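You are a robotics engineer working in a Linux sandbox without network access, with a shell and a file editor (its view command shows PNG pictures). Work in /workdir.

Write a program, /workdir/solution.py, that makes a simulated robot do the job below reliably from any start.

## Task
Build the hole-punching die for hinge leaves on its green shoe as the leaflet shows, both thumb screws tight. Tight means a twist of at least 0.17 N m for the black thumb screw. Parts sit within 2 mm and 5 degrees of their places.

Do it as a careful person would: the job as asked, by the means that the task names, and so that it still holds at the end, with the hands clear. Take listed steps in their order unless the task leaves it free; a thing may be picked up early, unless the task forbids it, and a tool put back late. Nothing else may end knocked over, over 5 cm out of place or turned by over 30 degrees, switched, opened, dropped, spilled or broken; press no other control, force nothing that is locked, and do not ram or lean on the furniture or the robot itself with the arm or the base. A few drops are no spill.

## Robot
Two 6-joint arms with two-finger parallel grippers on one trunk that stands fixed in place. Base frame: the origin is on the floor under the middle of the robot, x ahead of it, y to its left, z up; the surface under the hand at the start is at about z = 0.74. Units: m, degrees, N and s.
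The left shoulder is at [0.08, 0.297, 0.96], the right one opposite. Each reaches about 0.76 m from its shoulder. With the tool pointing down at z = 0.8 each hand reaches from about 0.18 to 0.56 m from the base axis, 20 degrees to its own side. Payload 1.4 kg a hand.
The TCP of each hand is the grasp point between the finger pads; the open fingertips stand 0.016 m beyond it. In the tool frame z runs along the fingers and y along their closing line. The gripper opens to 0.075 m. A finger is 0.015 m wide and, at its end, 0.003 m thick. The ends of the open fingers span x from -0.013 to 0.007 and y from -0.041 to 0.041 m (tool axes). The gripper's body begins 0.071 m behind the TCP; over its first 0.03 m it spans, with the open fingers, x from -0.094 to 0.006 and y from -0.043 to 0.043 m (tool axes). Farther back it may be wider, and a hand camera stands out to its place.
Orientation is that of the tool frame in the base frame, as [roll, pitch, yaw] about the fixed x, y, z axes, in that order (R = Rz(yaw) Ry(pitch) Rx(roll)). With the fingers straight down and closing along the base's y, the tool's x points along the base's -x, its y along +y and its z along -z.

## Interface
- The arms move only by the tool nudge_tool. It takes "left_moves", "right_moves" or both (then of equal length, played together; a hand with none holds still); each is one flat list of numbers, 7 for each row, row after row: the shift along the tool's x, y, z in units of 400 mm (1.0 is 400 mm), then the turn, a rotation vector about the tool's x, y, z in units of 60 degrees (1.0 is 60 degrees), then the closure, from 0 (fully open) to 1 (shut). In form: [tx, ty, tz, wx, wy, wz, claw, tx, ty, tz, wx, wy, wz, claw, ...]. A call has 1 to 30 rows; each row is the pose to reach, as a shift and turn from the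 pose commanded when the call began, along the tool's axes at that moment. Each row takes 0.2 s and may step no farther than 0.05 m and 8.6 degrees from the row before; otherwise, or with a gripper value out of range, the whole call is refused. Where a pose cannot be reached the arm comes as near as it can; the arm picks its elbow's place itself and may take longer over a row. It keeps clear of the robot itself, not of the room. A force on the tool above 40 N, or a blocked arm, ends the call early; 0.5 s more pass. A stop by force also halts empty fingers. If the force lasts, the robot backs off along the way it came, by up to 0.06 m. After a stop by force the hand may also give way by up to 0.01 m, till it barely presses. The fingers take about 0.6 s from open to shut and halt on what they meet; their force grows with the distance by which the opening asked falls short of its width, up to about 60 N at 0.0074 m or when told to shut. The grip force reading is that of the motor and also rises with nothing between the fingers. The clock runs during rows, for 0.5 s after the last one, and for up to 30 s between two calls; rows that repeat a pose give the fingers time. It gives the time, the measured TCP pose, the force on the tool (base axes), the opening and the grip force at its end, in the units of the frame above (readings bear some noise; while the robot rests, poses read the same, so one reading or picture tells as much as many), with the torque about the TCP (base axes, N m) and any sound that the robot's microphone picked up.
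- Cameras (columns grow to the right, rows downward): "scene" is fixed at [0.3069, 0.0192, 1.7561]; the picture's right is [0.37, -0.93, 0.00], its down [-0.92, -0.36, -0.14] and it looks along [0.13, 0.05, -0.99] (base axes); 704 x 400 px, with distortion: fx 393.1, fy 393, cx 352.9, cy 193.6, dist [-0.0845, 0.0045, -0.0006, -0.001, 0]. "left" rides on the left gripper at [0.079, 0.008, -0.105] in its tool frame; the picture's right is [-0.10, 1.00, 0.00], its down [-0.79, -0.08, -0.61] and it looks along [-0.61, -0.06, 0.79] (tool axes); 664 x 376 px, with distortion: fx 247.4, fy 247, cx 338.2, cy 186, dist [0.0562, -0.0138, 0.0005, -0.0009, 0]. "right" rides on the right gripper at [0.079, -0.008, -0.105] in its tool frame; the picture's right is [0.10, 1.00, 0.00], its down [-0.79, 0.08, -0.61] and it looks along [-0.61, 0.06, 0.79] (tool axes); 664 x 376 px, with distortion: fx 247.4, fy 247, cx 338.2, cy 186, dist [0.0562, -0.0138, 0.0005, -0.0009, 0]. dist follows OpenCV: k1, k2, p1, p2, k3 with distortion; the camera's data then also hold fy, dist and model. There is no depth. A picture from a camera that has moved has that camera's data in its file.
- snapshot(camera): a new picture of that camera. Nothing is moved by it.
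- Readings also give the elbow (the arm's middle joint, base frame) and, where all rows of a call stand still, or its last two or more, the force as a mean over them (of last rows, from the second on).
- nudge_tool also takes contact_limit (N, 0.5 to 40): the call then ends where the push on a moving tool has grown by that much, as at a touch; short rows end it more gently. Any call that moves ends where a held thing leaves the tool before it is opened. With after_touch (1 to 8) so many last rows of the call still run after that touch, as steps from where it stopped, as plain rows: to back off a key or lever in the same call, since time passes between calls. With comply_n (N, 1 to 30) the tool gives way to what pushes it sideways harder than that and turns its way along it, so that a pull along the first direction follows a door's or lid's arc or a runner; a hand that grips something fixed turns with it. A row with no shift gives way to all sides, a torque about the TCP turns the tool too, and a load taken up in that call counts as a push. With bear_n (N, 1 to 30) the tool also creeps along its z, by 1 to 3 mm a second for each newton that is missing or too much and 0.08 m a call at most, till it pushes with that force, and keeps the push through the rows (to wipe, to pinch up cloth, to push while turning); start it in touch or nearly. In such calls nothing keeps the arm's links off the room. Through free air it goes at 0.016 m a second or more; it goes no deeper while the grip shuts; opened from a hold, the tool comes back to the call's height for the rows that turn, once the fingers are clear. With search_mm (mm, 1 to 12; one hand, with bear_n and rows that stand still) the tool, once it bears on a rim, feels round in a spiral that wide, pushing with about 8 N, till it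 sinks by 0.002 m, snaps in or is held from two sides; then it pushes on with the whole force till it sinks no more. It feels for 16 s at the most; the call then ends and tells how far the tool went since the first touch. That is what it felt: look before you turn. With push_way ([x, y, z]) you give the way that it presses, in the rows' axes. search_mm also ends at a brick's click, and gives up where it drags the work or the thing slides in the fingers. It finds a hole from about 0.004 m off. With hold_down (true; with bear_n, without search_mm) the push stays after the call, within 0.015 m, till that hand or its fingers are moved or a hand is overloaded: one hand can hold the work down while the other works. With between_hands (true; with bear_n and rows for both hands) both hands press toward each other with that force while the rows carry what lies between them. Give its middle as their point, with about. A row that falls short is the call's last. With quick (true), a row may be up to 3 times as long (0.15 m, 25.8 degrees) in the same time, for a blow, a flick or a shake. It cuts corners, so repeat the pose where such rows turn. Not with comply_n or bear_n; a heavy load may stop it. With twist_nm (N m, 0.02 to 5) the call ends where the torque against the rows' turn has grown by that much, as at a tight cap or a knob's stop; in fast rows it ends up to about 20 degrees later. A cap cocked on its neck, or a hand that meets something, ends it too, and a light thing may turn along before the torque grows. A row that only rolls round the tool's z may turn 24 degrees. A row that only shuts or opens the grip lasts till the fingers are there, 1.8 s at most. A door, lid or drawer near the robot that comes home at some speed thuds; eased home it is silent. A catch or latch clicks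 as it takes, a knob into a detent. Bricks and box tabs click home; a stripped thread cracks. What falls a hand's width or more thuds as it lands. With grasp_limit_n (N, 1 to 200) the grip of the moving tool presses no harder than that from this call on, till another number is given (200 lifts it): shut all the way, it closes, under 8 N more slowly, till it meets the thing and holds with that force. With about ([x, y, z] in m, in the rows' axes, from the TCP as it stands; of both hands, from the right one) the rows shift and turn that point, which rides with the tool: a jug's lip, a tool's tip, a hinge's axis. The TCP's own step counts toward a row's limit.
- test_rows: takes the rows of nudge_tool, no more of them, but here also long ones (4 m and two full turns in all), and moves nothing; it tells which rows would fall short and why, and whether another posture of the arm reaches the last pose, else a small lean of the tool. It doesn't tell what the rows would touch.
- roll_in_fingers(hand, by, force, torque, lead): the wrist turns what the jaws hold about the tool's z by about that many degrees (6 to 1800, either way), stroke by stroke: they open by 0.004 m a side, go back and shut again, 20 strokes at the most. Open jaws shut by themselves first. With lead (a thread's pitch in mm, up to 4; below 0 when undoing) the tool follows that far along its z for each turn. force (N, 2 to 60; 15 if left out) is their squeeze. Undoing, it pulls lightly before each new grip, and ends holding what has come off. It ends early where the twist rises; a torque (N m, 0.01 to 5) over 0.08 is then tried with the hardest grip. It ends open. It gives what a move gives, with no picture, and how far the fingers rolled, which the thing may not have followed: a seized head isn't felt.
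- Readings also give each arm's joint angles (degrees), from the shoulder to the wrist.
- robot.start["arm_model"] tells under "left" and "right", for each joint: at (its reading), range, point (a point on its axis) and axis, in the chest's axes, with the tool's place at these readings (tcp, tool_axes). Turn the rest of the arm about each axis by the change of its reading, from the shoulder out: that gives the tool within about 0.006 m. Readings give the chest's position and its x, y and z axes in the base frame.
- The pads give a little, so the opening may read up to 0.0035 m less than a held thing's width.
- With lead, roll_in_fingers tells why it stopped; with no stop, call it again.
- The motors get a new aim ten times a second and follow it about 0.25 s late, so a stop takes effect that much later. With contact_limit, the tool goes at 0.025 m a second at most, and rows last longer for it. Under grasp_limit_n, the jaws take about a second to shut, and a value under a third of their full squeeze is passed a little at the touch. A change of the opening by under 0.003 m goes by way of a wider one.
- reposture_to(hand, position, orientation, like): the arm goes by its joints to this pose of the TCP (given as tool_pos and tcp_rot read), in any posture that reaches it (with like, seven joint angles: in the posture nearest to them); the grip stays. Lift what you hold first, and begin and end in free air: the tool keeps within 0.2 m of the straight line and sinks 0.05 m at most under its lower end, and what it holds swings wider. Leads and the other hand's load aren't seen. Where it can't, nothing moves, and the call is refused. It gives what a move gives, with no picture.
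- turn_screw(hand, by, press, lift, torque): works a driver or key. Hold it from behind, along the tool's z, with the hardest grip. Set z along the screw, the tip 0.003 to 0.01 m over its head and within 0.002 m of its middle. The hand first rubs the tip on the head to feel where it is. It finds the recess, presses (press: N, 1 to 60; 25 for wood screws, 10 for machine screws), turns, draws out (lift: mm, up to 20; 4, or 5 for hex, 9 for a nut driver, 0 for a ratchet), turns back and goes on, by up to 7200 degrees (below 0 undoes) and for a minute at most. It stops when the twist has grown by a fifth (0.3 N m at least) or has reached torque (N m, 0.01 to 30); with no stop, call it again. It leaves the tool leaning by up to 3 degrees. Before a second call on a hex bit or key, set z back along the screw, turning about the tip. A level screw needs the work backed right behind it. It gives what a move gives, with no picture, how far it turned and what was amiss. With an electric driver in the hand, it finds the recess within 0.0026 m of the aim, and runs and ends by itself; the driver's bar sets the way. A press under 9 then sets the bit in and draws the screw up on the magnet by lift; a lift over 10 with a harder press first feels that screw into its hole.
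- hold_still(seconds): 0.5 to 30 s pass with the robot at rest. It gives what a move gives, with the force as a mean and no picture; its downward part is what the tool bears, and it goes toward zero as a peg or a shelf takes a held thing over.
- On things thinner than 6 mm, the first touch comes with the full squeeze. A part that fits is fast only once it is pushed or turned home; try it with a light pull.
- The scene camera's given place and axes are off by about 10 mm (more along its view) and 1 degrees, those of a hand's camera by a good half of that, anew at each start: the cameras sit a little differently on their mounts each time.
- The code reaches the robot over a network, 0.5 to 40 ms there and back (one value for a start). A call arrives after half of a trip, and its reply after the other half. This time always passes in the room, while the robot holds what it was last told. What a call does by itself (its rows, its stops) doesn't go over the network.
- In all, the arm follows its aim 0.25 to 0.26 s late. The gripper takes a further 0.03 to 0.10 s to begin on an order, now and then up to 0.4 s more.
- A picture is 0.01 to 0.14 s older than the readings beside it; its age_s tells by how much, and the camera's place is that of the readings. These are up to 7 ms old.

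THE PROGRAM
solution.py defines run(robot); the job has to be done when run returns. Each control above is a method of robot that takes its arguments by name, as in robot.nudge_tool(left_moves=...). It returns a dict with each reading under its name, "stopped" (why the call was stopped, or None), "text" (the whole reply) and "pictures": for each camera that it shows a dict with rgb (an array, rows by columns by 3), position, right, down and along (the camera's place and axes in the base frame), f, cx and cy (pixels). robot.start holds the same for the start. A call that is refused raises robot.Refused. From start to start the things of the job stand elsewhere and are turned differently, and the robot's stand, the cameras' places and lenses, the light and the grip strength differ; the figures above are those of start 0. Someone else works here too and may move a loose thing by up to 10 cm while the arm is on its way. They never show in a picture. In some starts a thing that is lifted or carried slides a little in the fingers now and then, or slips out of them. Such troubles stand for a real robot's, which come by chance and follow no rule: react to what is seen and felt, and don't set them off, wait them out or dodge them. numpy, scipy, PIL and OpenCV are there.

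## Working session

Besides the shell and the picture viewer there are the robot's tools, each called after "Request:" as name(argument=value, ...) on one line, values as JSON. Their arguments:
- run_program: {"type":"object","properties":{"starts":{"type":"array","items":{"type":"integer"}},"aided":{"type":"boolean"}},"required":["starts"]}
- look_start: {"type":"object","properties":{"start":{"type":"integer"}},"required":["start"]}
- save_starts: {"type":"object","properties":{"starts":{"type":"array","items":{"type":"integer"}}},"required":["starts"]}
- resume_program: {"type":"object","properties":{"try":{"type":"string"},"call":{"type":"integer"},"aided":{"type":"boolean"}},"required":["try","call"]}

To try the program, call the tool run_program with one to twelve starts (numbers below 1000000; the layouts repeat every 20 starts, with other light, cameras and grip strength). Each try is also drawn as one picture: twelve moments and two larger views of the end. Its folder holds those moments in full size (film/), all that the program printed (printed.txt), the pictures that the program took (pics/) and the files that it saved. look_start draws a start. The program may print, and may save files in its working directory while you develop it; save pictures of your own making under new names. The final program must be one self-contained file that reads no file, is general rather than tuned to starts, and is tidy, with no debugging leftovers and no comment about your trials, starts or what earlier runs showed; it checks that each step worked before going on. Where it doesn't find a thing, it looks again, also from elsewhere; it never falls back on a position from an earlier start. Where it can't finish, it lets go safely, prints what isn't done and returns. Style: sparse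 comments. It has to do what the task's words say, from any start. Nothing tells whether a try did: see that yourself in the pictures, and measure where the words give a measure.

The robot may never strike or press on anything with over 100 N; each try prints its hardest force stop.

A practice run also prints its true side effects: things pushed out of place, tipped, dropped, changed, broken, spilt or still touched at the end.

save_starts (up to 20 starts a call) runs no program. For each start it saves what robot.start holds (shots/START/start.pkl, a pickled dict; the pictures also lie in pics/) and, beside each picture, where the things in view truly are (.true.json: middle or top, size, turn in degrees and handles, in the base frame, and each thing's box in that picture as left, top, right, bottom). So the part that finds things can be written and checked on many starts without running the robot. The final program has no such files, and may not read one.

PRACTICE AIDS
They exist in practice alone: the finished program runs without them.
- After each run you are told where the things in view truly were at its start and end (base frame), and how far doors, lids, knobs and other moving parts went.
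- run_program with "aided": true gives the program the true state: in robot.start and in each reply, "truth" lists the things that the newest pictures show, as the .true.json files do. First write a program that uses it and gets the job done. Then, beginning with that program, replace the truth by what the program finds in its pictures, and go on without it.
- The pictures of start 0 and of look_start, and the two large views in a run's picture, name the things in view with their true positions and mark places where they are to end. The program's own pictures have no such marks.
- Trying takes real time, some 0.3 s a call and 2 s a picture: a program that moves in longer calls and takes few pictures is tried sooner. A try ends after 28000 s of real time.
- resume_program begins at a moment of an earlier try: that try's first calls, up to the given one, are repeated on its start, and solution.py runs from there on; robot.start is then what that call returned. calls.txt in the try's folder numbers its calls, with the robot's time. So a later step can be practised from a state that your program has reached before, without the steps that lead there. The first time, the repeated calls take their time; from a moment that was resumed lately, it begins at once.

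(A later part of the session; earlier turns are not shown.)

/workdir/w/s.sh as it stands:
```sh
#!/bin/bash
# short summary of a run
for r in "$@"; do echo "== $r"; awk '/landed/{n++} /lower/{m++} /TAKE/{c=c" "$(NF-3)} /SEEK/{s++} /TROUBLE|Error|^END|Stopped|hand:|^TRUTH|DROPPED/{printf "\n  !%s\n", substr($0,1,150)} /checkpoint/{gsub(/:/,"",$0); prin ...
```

Request:
run_program(starts=[84,89,87,94,95,96,80,83,86,91,92,82], aided=true)

```text
start 84: the program ran to its end; ended at 1832 s after 954 calls; force stops 0; side effects: none; picture: runs/031_start84/film.png
truly, at the start (base frame, m): guide pillar middle [0.585, 0.28, 0.794], turned -90.0 degrees; dowel middle [0.585, 0.17, 0.766], turned -90.0 degrees; red die spring middle [0.372, 0.045, 0.763], turned -43.0 degrees; guide pillar middle [0.585, 0.22, 0.794], turned -90.0 degrees; dowel middle [0.585, 0.125, 0.766], turned -90.0 degrees; red die spring middle [0.33, -0.185, 0.763], turned -7.0 degrees; black die plate middle [0.47, -0.345, 0.763], turned -90.0 degrees; gold die bush middle [0.435, -0.037, 0.749], turned -37.0 degrees; hole punch middle [0.652, 0.049, 0.76], turned 71.0 degrees; gold die bush middle [0.706, -0.126, 0.749], turned -147.0 degrees; hole punch middle [0.413, 0.227, 0.76], turned 99.0 degrees; gold die bush middle [0.646, -0.152, 0.749], turned 46.0 degrees; hole punch middle [0.491, -0.093, 0.76], turned 46.0 degrees; silver punch plate middle [0.537, -0.349, 0.763], turned -90.0 degrees; blue top plate middle [0.429, -0.153, 0.747], turned 97.0 degrees; black thumb screw middle [0.41, 0.304, 0.759], turned 178.0 degrees
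truly, at the end (base frame, m): guide pillar middle [0.554, -0.147, 0.791], turned -147.0 degrees; dowel middle [0.555, -0.029, 0.763], turned -122.0 degrees; red die spring middle [0.554, -0.147, 0.785], turned -72.0 degrees; guide pillar middle [0.555, -0.003, 0.791], turned -102.0 degrees; dowel middle [0.555, -0.121, 0.763], turned -124.0 degrees; red die spring middle [0.555, -0.004, 0.785], turned 14.0 degrees; black die plate middle [0.555, -0.075, 0.767], turned -90.0 degrees; gold die bush middle [0.555, -0.075, 0.771], turned -69.0 degrees; gold die bush middle [0.555, -0.101, 0.771], turned -129.0 degrees; gold die bush middle [0.555, -0.049, 0.771], turned 89.0 degrees; silver punch plate middle [0.554, -0.075, 0.813], turned -91.0 degrees; blue top plate middle [0.554, -0.075, 0.825], turned -91.0 degrees; black thumb screw middle [0.553, -0.121, 0.832], turned 107.0 degrees; black thumb screw middle [0.555, -0.029, 0.832], turned 116.0 degrees

start 89: the program ran to its end; ended at 1715 s after 948 calls; force stops 0; side effects: none; picture: runs/031_start89/film.png
truly, at the start (base frame, m): guide pillar middle [0.535, 0.38, 0.794], turned -90.0 degrees; dowel middle [0.535, 0.27, 0.766], turned -90.0 degrees; red die spring middle [0.584, 0.168, 0.763], turned 42.0 degrees; guide pillar middle [0.535, 0.32, 0.794], turned -90.0 degrees; dowel middle [0.535, 0.225, 0.766], turned -90.0 degrees; red die spring middle [0.317, 0.0, 0.763], turned 137.0 degrees; black die plate middle [0.436, -0.241, 0.763], turned -92.0 degrees; gold die bush middle [0.445, -0.134, 0.749], turned 30.0 degrees; hole punch middle [0.369, 0.304, 0.76], turned 125.0 degrees; gold die bush middle [0.38, 0.112, 0.749], turned 116.0 degrees; hole punch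 middle [0.672, 0.09, 0.76], turned -102.0 degrees; gold die bush middle [0.403, 0.034, 0.749], turned -111.0 degrees; hole punch middle [0.362, -0.003, 0.76], turned -153.0 degrees; silver punch plate middle [0.512, -0.238, 0.763], turned -87.0 degrees; blue top plate middle [0.337, -0.218, 0.752], turned -106.0 degrees; black thumb screw middle [0.603, 0.039, 0.759], turned 70.0 degrees
truly, at the end (base frame, m): guide pillar middle [0.505, 0.097, 0.791], turned -125.0 degrees; dowel middle [0.505, 0.071, 0.763], turned -116.0 degrees; red die spring middle [0.504, -0.047, 0.785], turned 10.0 degrees; guide pillar middle [0.504, -0.047, 0.791], turned -125.0 degrees; dowel middle [0.505, -0.021, 0.763], turned -119.0 degrees; red die spring middle [0.506, 0.097, 0.785], turned 169.0 degrees; black die plate middle [0.504, 0.024, 0.767], turned -90.0 degrees; gold die bush middle [0.505, -0.002, 0.771], turned 55.0 degrees; gold die bush middle [0.504, 0.025, 0.771], turned 111.0 degrees; gold die bush middle [0.504, 0.051, 0.771], turned -142.0 degrees; silver punch plate middle [0.505, 0.026, 0.813], turned -91.0 degrees; blue top plate middle [0.504, 0.026, 0.825], turned -91.0 degrees; black thumb screw middle [0.504, -0.02, 0.832], turned 69.0 degrees; black thumb screw middle [0.505, 0.072, 0.832], turned -70.0 degrees

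start 87: the program ran to its end; ended at 1776 s after 941 calls; force stops 0; side effects: none; picture: runs/031_start87/film.png
truly, at the start (base frame, m): guide pillar middle [0.485, 0.38, 0.794], turned -90.0 degrees; dowel middle [0.485, 0.27, 0.766], turned -90.0 degrees; red die spring middle [0.331, -0.075, 0.763], turned 151.0 degrees; guide pillar middle [0.485, 0.32, 0.794], turned -90.0 degrees; dowel middle [0.485, 0.225, 0.766], turned -90.0 degrees; red die spring middle [0.558, 0.074, 0.763], turned -164.0 degrees; black die plate middle [0.37, -0.245, 0.763], turned -90.0 degrees; gold die bush middle [0.269, -0.27, 0.749], turned -157.0 degrees; hole punch middle [0.256, 0.305, 0.76], turned -60.0 degrees; gold die bush middle [0.279, 0.129, 0.749], turned 82.0 degrees; hole punch middle [0.323, 0.141, 0.76], turned 178.0 degrees; gold die bush middle [0.393, 0.083, 0.749], turned -36.0 degrees; hole punch middle [0.319, -0.023, 0.76], turned 173.0 degrees; silver punch plate middle [0.442, -0.243, 0.763], turned -100.0 degrees; blue top plate middle [0.579, -0.141, 0.752], turned -81.0 degrees; black thumb screw middle [0.502, 0.108, 0.764], turned -140.0 degrees
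truly, at the end (base frame, m): guide pillar middle [0.455, -0.047, 0.791], turned -147.0 degrees; dowel middle [0.455, -0.021, 0.763], turned -124.0 degrees; red die spring middle [0.456, 0.097, 0.785], turned 163.0 degrees; guide pillar middle [0.455, 0.097, 0.791], turned -125.0 degrees; dowel middle [0.455, 0.071, 0.763], turned -123.0 degrees; red die spring middle [0.455, -0.047, 0.785], turned -172.0 degrees; black die plate middle [0.455, 0.024, 0.767], turned -90.0 degrees; gold die bush middle [0.454, -0.002, 0.771], turned -72.0 degrees; gold die bush middle [0.455, 0.025, 0.771], turned 71.0 degrees; gold die bush middle [0.455, 0.05, 0.771], turned -123.0 degrees; silver punch plate middle [0.455, 0.025, 0.813], turned -91.0 degrees; blue top plate middle [0.455, 0.025, 0.825], turned -91.0 degrees; black thumb screw middle [0.454, -0.021, 0.832], turned 149.0 degrees; black thumb screw middle [0.456, 0.071, 0.832], turned 1.0 degrees

start 94: the program ran to its end; ended at 1640 s after 910 calls; force stops 0; side effects: none; picture: runs/031_start94/film.png
truly, at the start (base frame, m): guide pillar middle [0.485, 0.43, 0.794], turned -90.0 degrees; dowel middle [0.485, 0.32, 0.766], turned -90.0 degrees; red die spring middle [0.337, 0.417, 0.763], turned 92.0 degrees; guide pillar middle [0.485, 0.37, 0.794], turned -90.0 degrees; dowel middle [0.485, 0.275, 0.766], turned -90.0 degrees; red die spring middle [0.344, 0.209, 0.763], turned 44.0 degrees; black die plate middle [0.368, -0.204, 0.763], turned -89.0 degrees; gold die bush middle [0.327, 0.05, 0.749], turned -120.0 degrees; hole punch middle [0.624, 0.147, 0.76], turned -111.0 degrees; gold die bush middle [0.352, 0.001, 0.749], turned -87.0 degrees; hole punch middle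 [0.301, 0.108, 0.76], turned 90.0 degrees; gold die bush middle [0.258, 0.249, 0.749], turned 158.0 degrees; hole punch middle [0.581, 0.236, 0.76], turned 73.0 degrees; silver punch plate middle [0.438, -0.194, 0.763], turned -83.0 degrees; blue top plate middle [0.304, -0.085, 0.747], turned 90.0 degrees; black thumb screw middle [0.399, 0.24, 0.759], turned -167.0 degrees
truly, at the end (base frame, m): guide pillar middle [0.455, 0.003, 0.791], turned -146.0 degrees; dowel middle [0.455, 0.029, 0.763], turned -128.0 degrees; red die spring middle [0.456, 0.147, 0.785], turned 52.0 degrees; guide pillar middle [0.456, 0.147, 0.791], turned -125.0 degrees; red die spring middle [0.454, 0.003, 0.785], turned 25.0 degrees; black die plate middle [0.455, 0.075, 0.767], turned -90.0 degrees; gold die bush middle [0.455, 0.049, 0.771], turned 177.0 degrees; gold die bush middle [0.454, 0.101, 0.771], turned -117.0 degrees; gold die bush middle [0.455, 0.075, 0.771], turned -171.0 degrees; silver punch plate middle [0.455, 0.075, 0.813], turned -91.0 degrees; blue top plate middle [0.455, 0.075, 0.825], turned 89.0 degrees; black thumb screw middle [0.456, 0.121, 0.832], turned 158.0 degrees; black thumb screw middle [0.455, 0.029, 0.832], turned 16.0 degrees

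start 95: the program ran to its end; ended at 1771 s after 925 calls; force stops 0; side effects: none; picture: runs/031_start95/film.png
truly, at the start (base frame, m): guide pillar middle [0.535, 0.28, 0.794], turned -90.0 degrees; dowel middle [0.535, 0.17, 0.766], turned -90.0 degrees; red die spring middle [0.401, -0.063, 0.763], turned -85.0 degrees; guide pillar middle [0.535, 0.22, 0.794], turned -90.0 degrees; dowel middle [0.535, 0.125, 0.766], turned -90.0 degrees; red die spring middle [0.317, 0.233, 0.763], turned 124.0 degrees; black die plate middle [0.42, -0.345, 0.763], turned -90.0 degrees; gold die bush middle [0.575, 0.079, 0.749], turned 103.0 degrees; hole punch middle [0.431, 0.032, 0.76], turned 11.0 degrees; gold die bush middle [0.617, -0.041, 0.749], turned 15.0 degrees; hole punch middle [0.337, 0.154, 0.76], turned 43.0 degrees; gold die bush middle [0.34, -0.023, 0.749], turned -54.0 degrees; hole punch middle [0.374, -0.108, 0.76], turned 136.0 degrees; silver punch plate middle [0.509, -0.347, 0.763], turned -93.0 degrees; blue top plate middle [0.579, -0.307, 0.765], turned 91.0 degrees; black thumb screw middle [0.637, 0.323, 0.759], turned -123.0 degrees
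truly, at the end (base frame, m): guide pillar middle [0.505, -0.003, 0.791], turned -125.0 degrees; dowel middle [0.505, -0.121, 0.763], turned -124.0 degrees; red die spring middle [0.506, -0.003, 0.785], turned -84.0 degrees; guide pillar middle [0.504, -0.147, 0.791], turned -124.0 degrees; dowel middle [0.505, -0.029, 0.763], turned -101.0 degrees; red die spring middle [0.504, -0.147, 0.785], turned 84.0 degrees; black die plate middle [0.505, -0.075, 0.767], turned 90.0 degrees; gold die bush middle [0.504, -0.049, 0.771], turned 65.0 degrees; gold die bush middle [0.505, -0.101, 0.771], turned 27.0 degrees; gold die bush middle [0.504, -0.075, 0.771], turned -79.0 degrees; silver punch plate middle [0.504, -0.075, 0.813], turned 89.0 degrees; blue top plate middle [0.504, -0.075, 0.825], turned -91.0 degrees; black thumb screw middle [0.505, -0.029, 0.832], turned 130.0 degrees; black thumb screw middle [0.503, -0.121, 0.832], turned -31.0 degrees

start 96: the program ran to its end; ended at 1674 s after 905 calls; force stops 0; side effects: none; picture: runs/031_start96/film.png
truly, at the start (base frame, m): guide pillar middle [0.485, 0.28, 0.794], turned -90.0 degrees; dowel middle [0.485, 0.17, 0.766], turned -90.0 degrees; red die spring middle [0.582, -0.129, 0.763], turned 179.0 degrees; guide pillar middle [0.485, 0.22, 0.794], turned -90.0 degrees; dowel middle [0.485, 0.125, 0.766], turned -90.0 degrees; red die spring middle [0.435, 0.091, 0.763], turned -59.0 degrees; black die plate middle [0.37, -0.345, 0.763], turned -90.0 degrees; gold die bush middle [0.559, -0.038, 0.749], turned 12.0 degrees; hole punch middle [0.246, 0.195, 0.76], turned -102.0 degrees; gold die bush middle [0.347, -0.131, 0.749], turned -30.0 degrees; hole punch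 middle [0.5, -0.085, 0.765], turned -80.0 degrees; gold die bush middle [0.278, -0.329, 0.749], turned 12.0 degrees; hole punch middle [0.259, 0.073, 0.76], turned 46.0 degrees; silver punch plate middle [0.445, -0.345, 0.763], turned -90.0 degrees; blue top plate middle [0.506, -0.281, 0.763], turned 92.0 degrees; black thumb screw middle [0.557, 0.041, 0.759], turned -160.0 degrees
truly, at the end (base frame, m): guide pillar middle [0.455, -0.147, 0.791], turned -125.0 degrees; dowel middle [0.455, -0.121, 0.763], turned -127.0 degrees; red die spring middle [0.455, -0.147, 0.785], turned 170.0 degrees; guide pillar middle [0.455, -0.003, 0.791], turned -125.0 degrees; dowel middle [0.455, -0.029, 0.763], turned -111.0 degrees; red die spring middle [0.455, -0.003, 0.785], turned -70.0 degrees; black die plate middle [0.455, -0.076, 0.767], turned 90.0 degrees; gold die bush middle [0.454, -0.102, 0.771], turned 30.0 degrees; gold die bush middle [0.455, -0.05, 0.771], turned 24.0 degrees; gold die bush middle [0.455, -0.075, 0.771], turned 48.0 degrees; silver punch plate middle [0.455, -0.075, 0.813], turned 89.0 degrees; blue top plate middle [0.455, -0.075, 0.825], turned 89.0 degrees; black thumb screw middle [0.455, -0.121, 0.832], turned 157.0 degrees; black thumb screw middle [0.456, -0.029, 0.832], turned -55.0 degrees

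start 80: the program ran to its end; ended at 2866 s after 1368 calls; force stops 0; side effects: none; picture: runs/031_start80/film.png
truly, at the start (base frame, m): guide pillar middle [0.535, 0.38, 0.794], turned -90.0 degrees; dowel middle [0.535, 0.27, 0.766], turned -90.0 degrees; red die spring middle [0.327, 0.079, 0.763], turned 47.0 degrees; guide pillar middle [0.535, 0.32, 0.794], turned -90.0 degrees; dowel middle [0.535, 0.225, 0.766], turned -90.0 degrees; red die spring middle [0.594, 0.181, 0.763], turned 21.0 degrees; black die plate middle [0.416, -0.271, 0.763], turned -92.0 degrees; gold die bush middle [0.325, 0.253, 0.749], turned 68.0 degrees; hole punch middle [0.37, 0.261, 0.76], turned 102.0 degrees; gold die bush middle [0.606, 0.023, 0.749], turned 16.0 degrees; hole punch middle [0.449, 0.025, 0.76], turned -137.0 degrees; gold die bush middle [0.666, 0.104, 0.749], turned -34.0 degrees; hole punch middle [0.375, 0.056, 0.76], turned 165.0 degrees; silver punch plate middle [0.485, -0.247, 0.763], turned -86.0 degrees; blue top plate middle [0.57, -0.114, 0.754], turned -99.0 degrees; black thumb screw middle [0.338, 0.311, 0.759], turned 18.0 degrees
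truly, at the end (base frame, m): guide pillar middle [0.502, 0.195, 0.786], turned -117.0 degrees; dowel middle [0.505, 0.071, 0.763], turned -123.0 degrees; red die spring middle [0.455, 0.162, 0.751], turned -67.0 degrees; guide pillar middle [0.452, 0.161, 0.75], turned -67.0 degrees; dowel middle [0.505, -0.021, 0.763], turned -124.0 degrees; red die spring middle [0.503, 0.191, 0.764], turned 15.0 degrees; black die plate middle [0.505, 0.026, 0.767], turned -90.0 degrees; gold die bush middle [0.505, 0.026, 0.771], turned 47.0 degrees; hole punch middle [0.488, 0.293, 0.785], turned 98.0 degrees; gold die bush middle [0.505, 0.052, 0.771], turned -9.0 degrees; hole punch middle [0.496, 0.241, 0.785], turned -162.0 degrees; gold die bush middle [0.505, -0.001, 0.771], turned -75.0 degrees; hole punch middle [0.492, 0.268, 0.785], turned -162.0 degrees; silver punch plate middle [0.492, 0.267, 0.782], turned -82.0 degrees; blue top plate middle [0.492, 0.27, 0.805], turned -82.0 degrees; black thumb screw middle [0.493, 0.074, 0.791], turned -148.0 degrees

start 83: the program ran to its end; ended at 1793 s after 951 calls; force stops 0; side effects: none; picture: runs/031_start83/film.png
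truly, at the start (base frame, m): guide pillar middle [0.535, 0.23, 0.794], turned -90.0 degrees; dowel middle [0.535, 0.12, 0.766], turned -90.0 degrees; red die spring middle [0.386, 0.051, 0.763], turned -68.0 degrees; guide pillar middle [0.535, 0.17, 0.794], turned -90.0 degrees; dowel middle [0.535, 0.075, 0.766], turned -90.0 degrees; red die spring middle [0.317, 0.137, 0.763], turned -59.0 degrees; black die plate middle [0.424, -0.389, 0.763], turned -93.0 degrees; gold die bush middle [0.527, 0.03, 0.749], turned 103.0 degrees; hole punch middle [0.63, 0.049, 0.76], turned -40.0 degrees; gold die bush middle [0.652, -0.307, 0.749], turned -11.0 degrees; hole punch middle [0.368, -0.034, 0.76], turned 81.0 degrees; gold die bush middle [0.416, -0.244, 0.749], turned -27.0 degrees; hole punch middle [0.369, 0.209, 0.76], turned 62.0 degrees; silver punch plate middle [0.492, -0.389, 0.763], turned -85.0 degrees; blue top plate middle [0.627, -0.472, 0.754], turned 19.0 degrees; black thumb screw middle [0.384, -0.075, 0.759], turned -36.0 degrees
truly, at the end (base frame, m): guide pillar middle [0.505, -0.197, 0.791], turned -124.0 degrees; dowel middle [0.505, -0.079, 0.763], turned -124.0 degrees; red die spring middle [0.506, -0.053, 0.785], turned -90.0 degrees; guide pillar middle [0.505, -0.053, 0.791], turned -125.0 degrees; dowel middle [0.505, -0.171, 0.763], turned -123.0 degrees; red die spring middle [0.505, -0.197, 0.785], turned -103.0 degrees; black die plate middle [0.505, -0.126, 0.767], turned 90.0 degrees; gold die bush middle [0.505, -0.151, 0.771], turned 72.0 degrees; gold die bush middle [0.505, -0.1, 0.771], turned 34.0 degrees; gold die bush middle [0.505, -0.126, 0.771], turned -19.0 degrees; silver punch plate middle [0.505, -0.125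, 0.813], turned 89.0 degrees; blue top plate middle [0.505, -0.125, 0.825], turned 89.0 degrees; black thumb screw middle [0.506, -0.079, 0.832], turned -67.0 degrees; black thumb screw middle [0.505, -0.171, 0.832], turned -78.0 degrees

start 86: the program ran to its end; ended at 1781 s after 989 calls; force stops 1, the hardest at 40 N; side effects: none; picture: runs/031_start86/film.png
truly, at the start (base frame, m): guide pillar middle [0.435, 0.23, 0.794], turned -90.0 degrees; dowel middle [0.435, 0.12, 0.766], turned -90.0 degrees; red die spring middle [0.243, 0.178, 0.763], turned -78.0 degrees; guide pillar middle [0.435, 0.17, 0.794], turned -90.0 degrees; dowel middle [0.435, 0.075, 0.766], turned -90.0 degrees; red die spring middle [0.532, -0.045, 0.763], turned 110.0 degrees; black die plate middle [0.322, -0.397, 0.763], turned -91.0 degrees; gold die bush middle [0.31, -0.181, 0.749], turned -56.0 degrees; hole punch middle [0.224, -0.058, 0.76], turned 107.0 degrees; gold die bush middle [0.272, 0.089, 0.749], turned 135.0 degrees; hole punch middle [0.328, -0.133, 0.76], turned 15.0 degrees; gold die bush middle [0.276, -0.144, 0.749], turned -112.0 degrees; hole punch middle [0.279, -0.012, 0.76], turned 104.0 degrees; silver punch plate middle [0.389, -0.386, 0.763], turned -89.0 degrees; blue top plate middle [0.492, -0.294, 0.758], turned -121.0 degrees; black thumb screw middle [0.237, 0.007, 0.759], turned -121.0 degrees
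truly, at the end (base frame, m): guide pillar middle [0.405, -0.053, 0.791], turned -125.0 degrees; red die spring middle [0.404, -0.198, 0.785], turned -29.0 degrees; guide pillar middle [0.404, -0.198, 0.791], turned -125.0 degrees; dowel middle [0.405, -0.079, 0.763], turned -123.0 degrees; red die spring middle [0.405, -0.054, 0.785], turned 115.0 degrees; black die plate middle [0.405, -0.126, 0.767], turned 90.0 degrees; gold die bush middle [0.405, -0.1, 0.771], turned -3.0 degrees; gold die bush middle [0.405, -0.152, 0.771], turned 154.0 degrees; gold die bush middle [0.405, -0.126, 0.771], turned -124.0 degrees; silver punch plate middle [0.404, -0.125, 0.813], turned 90.0 degrees; blue top plate middle [0.404, -0.126, 0.825], turned -90.0 degrees; black thumb screw middle [0.404, -0.079, 0.832], turned -156.0 degrees; black thumb screw middle [0.404, -0.171, 0.832], turned 7.0 degrees; door leaf middle [0.6, 0.6, 0.798], turned 90.0 degrees

start 91: the program ran to its end; ended at 41 s after 26 calls; force stops 0; side effects: none; picture: runs/031_start91/film.png
truly, at the start (base frame, m): guide pillar middle [0.485, 0.23, 0.794], turned -90.0 degrees; dowel middle [0.485, 0.12, 0.766], turned -90.0 degrees; red die spring middle [0.291, -0.092, 0.763], turned -96.0 degrees; guide pillar middle [0.485, 0.17, 0.794], turned -90.0 degrees; dowel middle [0.485, 0.075, 0.766], turned -90.0 degrees; red die spring middle [0.553, -0.115, 0.763], turned -178.0 degrees; black die plate middle [0.376, -0.404, 0.763], turned -86.0 degrees; gold die bush middle [0.257, -0.308, 0.749], turned -71.0 degrees; hole punch middle [0.343, 0.004, 0.76], turned -117.0 degrees; gold die bush middle [0.389, 0.034, 0.749], turned 39.0 degrees; hole punch middle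 [0.409, 0.293, 0.76], turned -75.0 degrees; gold die bush middle [0.266, -0.194, 0.749], turned 46.0 degrees; hole punch middle [0.282, -0.13, 0.76], turned 151.0 degrees; silver punch plate middle [0.445, -0.395, 0.763], turned -90.0 degrees; blue top plate middle [0.574, -0.406, 0.76], turned 9.0 degrees; black thumb screw middle [0.313, 0.15, 0.759], turned -30.0 degrees
truly, at the end (base frame, m): guide pillar middle [0.485, 0.23, 0.794], turned -90.0 degrees; dowel middle [0.485, 0.12, 0.766], turned -90.0 degrees; red die spring middle [0.291, -0.092, 0.763], turned -96.0 degrees; guide pillar middle [0.485, 0.17, 0.794], turned -90.0 degrees; dowel middle [0.485, 0.075, 0.766], turned -90.0 degrees; red die spring middle [0.553, -0.115, 0.763], turned -178.0 degrees; black die plate middle [0.376, -0.404, 0.763], turned -86.0 degrees; gold die bush middle [0.257, -0.308, 0.749], turned -71.0 degrees; hole punch middle [0.343, 0.004, 0.76], turned -117.0 degrees; gold die bush middle [0.389, 0.034, 0.749], turned 39.0 degrees; hole punch middle [0.409, 0.293, 0.76], turned -75.0 degrees; gold die bush middle [0.266, -0.194, 0.749], turned 46.0 degrees; hole punch middle [0.282, -0.13, 0.76], turned 151.0 degrees; silver punch plate middle [0.445, -0.395, 0.763], turned -90.0 degrees; blue top plate middle [0.574, -0.406, 0.76], turned 9.0 degrees; black thumb screw middle [0.313, 0.15, 0.759], turned -30.0 degrees

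start 92: the program ran to its end; ended at 1686 s after 902 calls; force stops 0; side effects: none; picture: runs/031_start92/film.png
truly, at the start (base frame, m): guide pillar middle [0.435, 0.23, 0.794], turned -90.0 degrees; dowel middle [0.435, 0.12, 0.766], turned -90.0 degrees; red die spring middle [0.247, 0.193, 0.763], turned 18.0 degrees; guide pillar middle [0.435, 0.17, 0.794], turned -90.0 degrees; dowel middle [0.435, 0.075, 0.766], turned -90.0 degrees; red die spring middle [0.28, -0.165, 0.763], turned -29.0 degrees; black die plate middle [0.338, -0.388, 0.763], turned -92.0 degrees; gold die bush middle [0.246, -0.256, 0.749], turned -128.0 degrees; hole punch middle [0.47, 0.224, 0.76], turned 157.0 degrees; gold die bush middle [0.306, -0.031, 0.749], turned 10.0 degrees; hole punch middle [0.53, -0.072, 0.76], turned -160.0 degrees; gold die bush middle [0.342, -0.196, 0.749], turned 179.0 degrees; hole punch middle [0.517, -0.024, 0.76], turned 8.0 degrees; silver punch plate middle [0.403, -0.392, 0.763], turned -91.0 degrees; blue top plate middle [0.496, -0.442, 0.764], turned -113.0 degrees; black thumb screw middle [0.21, 0.089, 0.759], turned 114.0 degrees
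truly, at the end (base frame, m): guide pillar middle [0.405, -0.197, 0.791], turned -146.0 degrees; dowel middle [0.405, -0.171, 0.763], turned -123.0 degrees; red die spring middle [0.404, -0.198, 0.785], turned -84.0 degrees; guide pillar middle [0.405, -0.053, 0.791], turned -124.0 degrees; dowel middle [0.405, -0.079, 0.763], turned -101.0 degrees; red die spring middle [0.405, -0.053, 0.785], turned -21.0 degrees; black die plate middle [0.405, -0.126, 0.767], turned 90.0 degrees; gold die bush middle [0.405, -0.152, 0.771], turned -88.0 degrees; gold die bush middle [0.405, -0.126, 0.771], turned -12.0 degrees; gold die bush middle [0.405, -0.1, 0.771], turned -102.0 degrees; silver punch plate middle [0.405, -0.125, 0.813], turned 90.0 degrees; blue top plate middle [0.405, -0.125, 0.825], turned -90.0 degrees; black thumb screw middle [0.405, -0.171, 0.832], turned 96.0 degrees; black thumb screw middle [0.406, -0.079, 0.832], turned 98.0 degrees; door leaf middle [0.6, 0.6, 0.798], turned 90.0 degrees; steel pivot pin middle [0.495, 0.735, 0.786], turned -90.0 degrees

start 82: the program ran to its end; ended at 1598 s after 869 calls; force stops 0; side effects: none; picture: runs/031_start82/film.png
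truly, at the start (base frame, m): guide pillar middle [0.535, 0.33, 0.794], turned -90.0 degrees; dowel middle [0.535, 0.22, 0.766], turned -90.0 degrees; red die spring middle [0.33, -0.011, 0.763], turned -46.0 degrees; guide pillar middle [0.535, 0.27, 0.794], turned -90.0 degrees; dowel middle [0.535, 0.175, 0.766], turned -90.0 degrees; red die spring middle [0.403, -0.031, 0.763], turned -69.0 degrees; black die plate middle [0.419, -0.283, 0.763], turned -91.0 degrees; gold die bush middle [0.365, -0.104, 0.749], turned 28.0 degrees; hole punch middle [0.3, 0.192, 0.76], turned 68.0 degrees; gold die bush middle [0.398, -0.07, 0.749], turned 90.0 degrees; hole punch middle [0.379, 0.102, 0.76], turned 179.0 degrees; gold die bush middle [0.322, -0.076, 0.749], turned -135.0 degrees; hole punch middle [0.463, 0.123, 0.76], turned -142.0 degrees; silver punch plate middle [0.486, -0.303, 0.763], turned -91.0 degrees; blue top plate middle [0.59, -0.125, 0.752], turned 65.0 degrees; black thumb screw middle [0.344, 0.235, 0.759], turned 117.0 degrees
truly, at the end (base frame, m): guide pillar middle [0.505, -0.097, 0.791], turned -141.0 degrees; dowel middle [0.505, -0.071, 0.763], turned -131.0 degrees; red die spring middle [0.506, 0.047, 0.785], turned -31.0 degrees; guide pillar middle [0.506, 0.047, 0.791], turned -119.0 degrees; dowel middle [0.505, 0.021, 0.763], turned -101.0 degrees; red die spring middle [0.505, -0.097, 0.785], turned -84.0 degrees; black die plate middle [0.505, -0.025, 0.767], turned -90.0 degrees; gold die bush middle [0.505, -0.025, 0.771], turned 27.0 degrees; gold die bush middle [0.505, -0.051, 0.771], turned 86.0 degrees; gold die bush middle [0.505, 0.001, 0.771], turned -94.0 degrees; silver punch plate middle [0.505, -0.025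, 0.813], turned 89.0 degrees; blue top plate middle [0.505, -0.025, 0.825], turned 89.0 degrees; black thumb screw middle [0.506, 0.021, 0.832], turned 79.0 degrees; black thumb screw middle [0.505, -0.071, 0.832], turned -89.0 degrees
```

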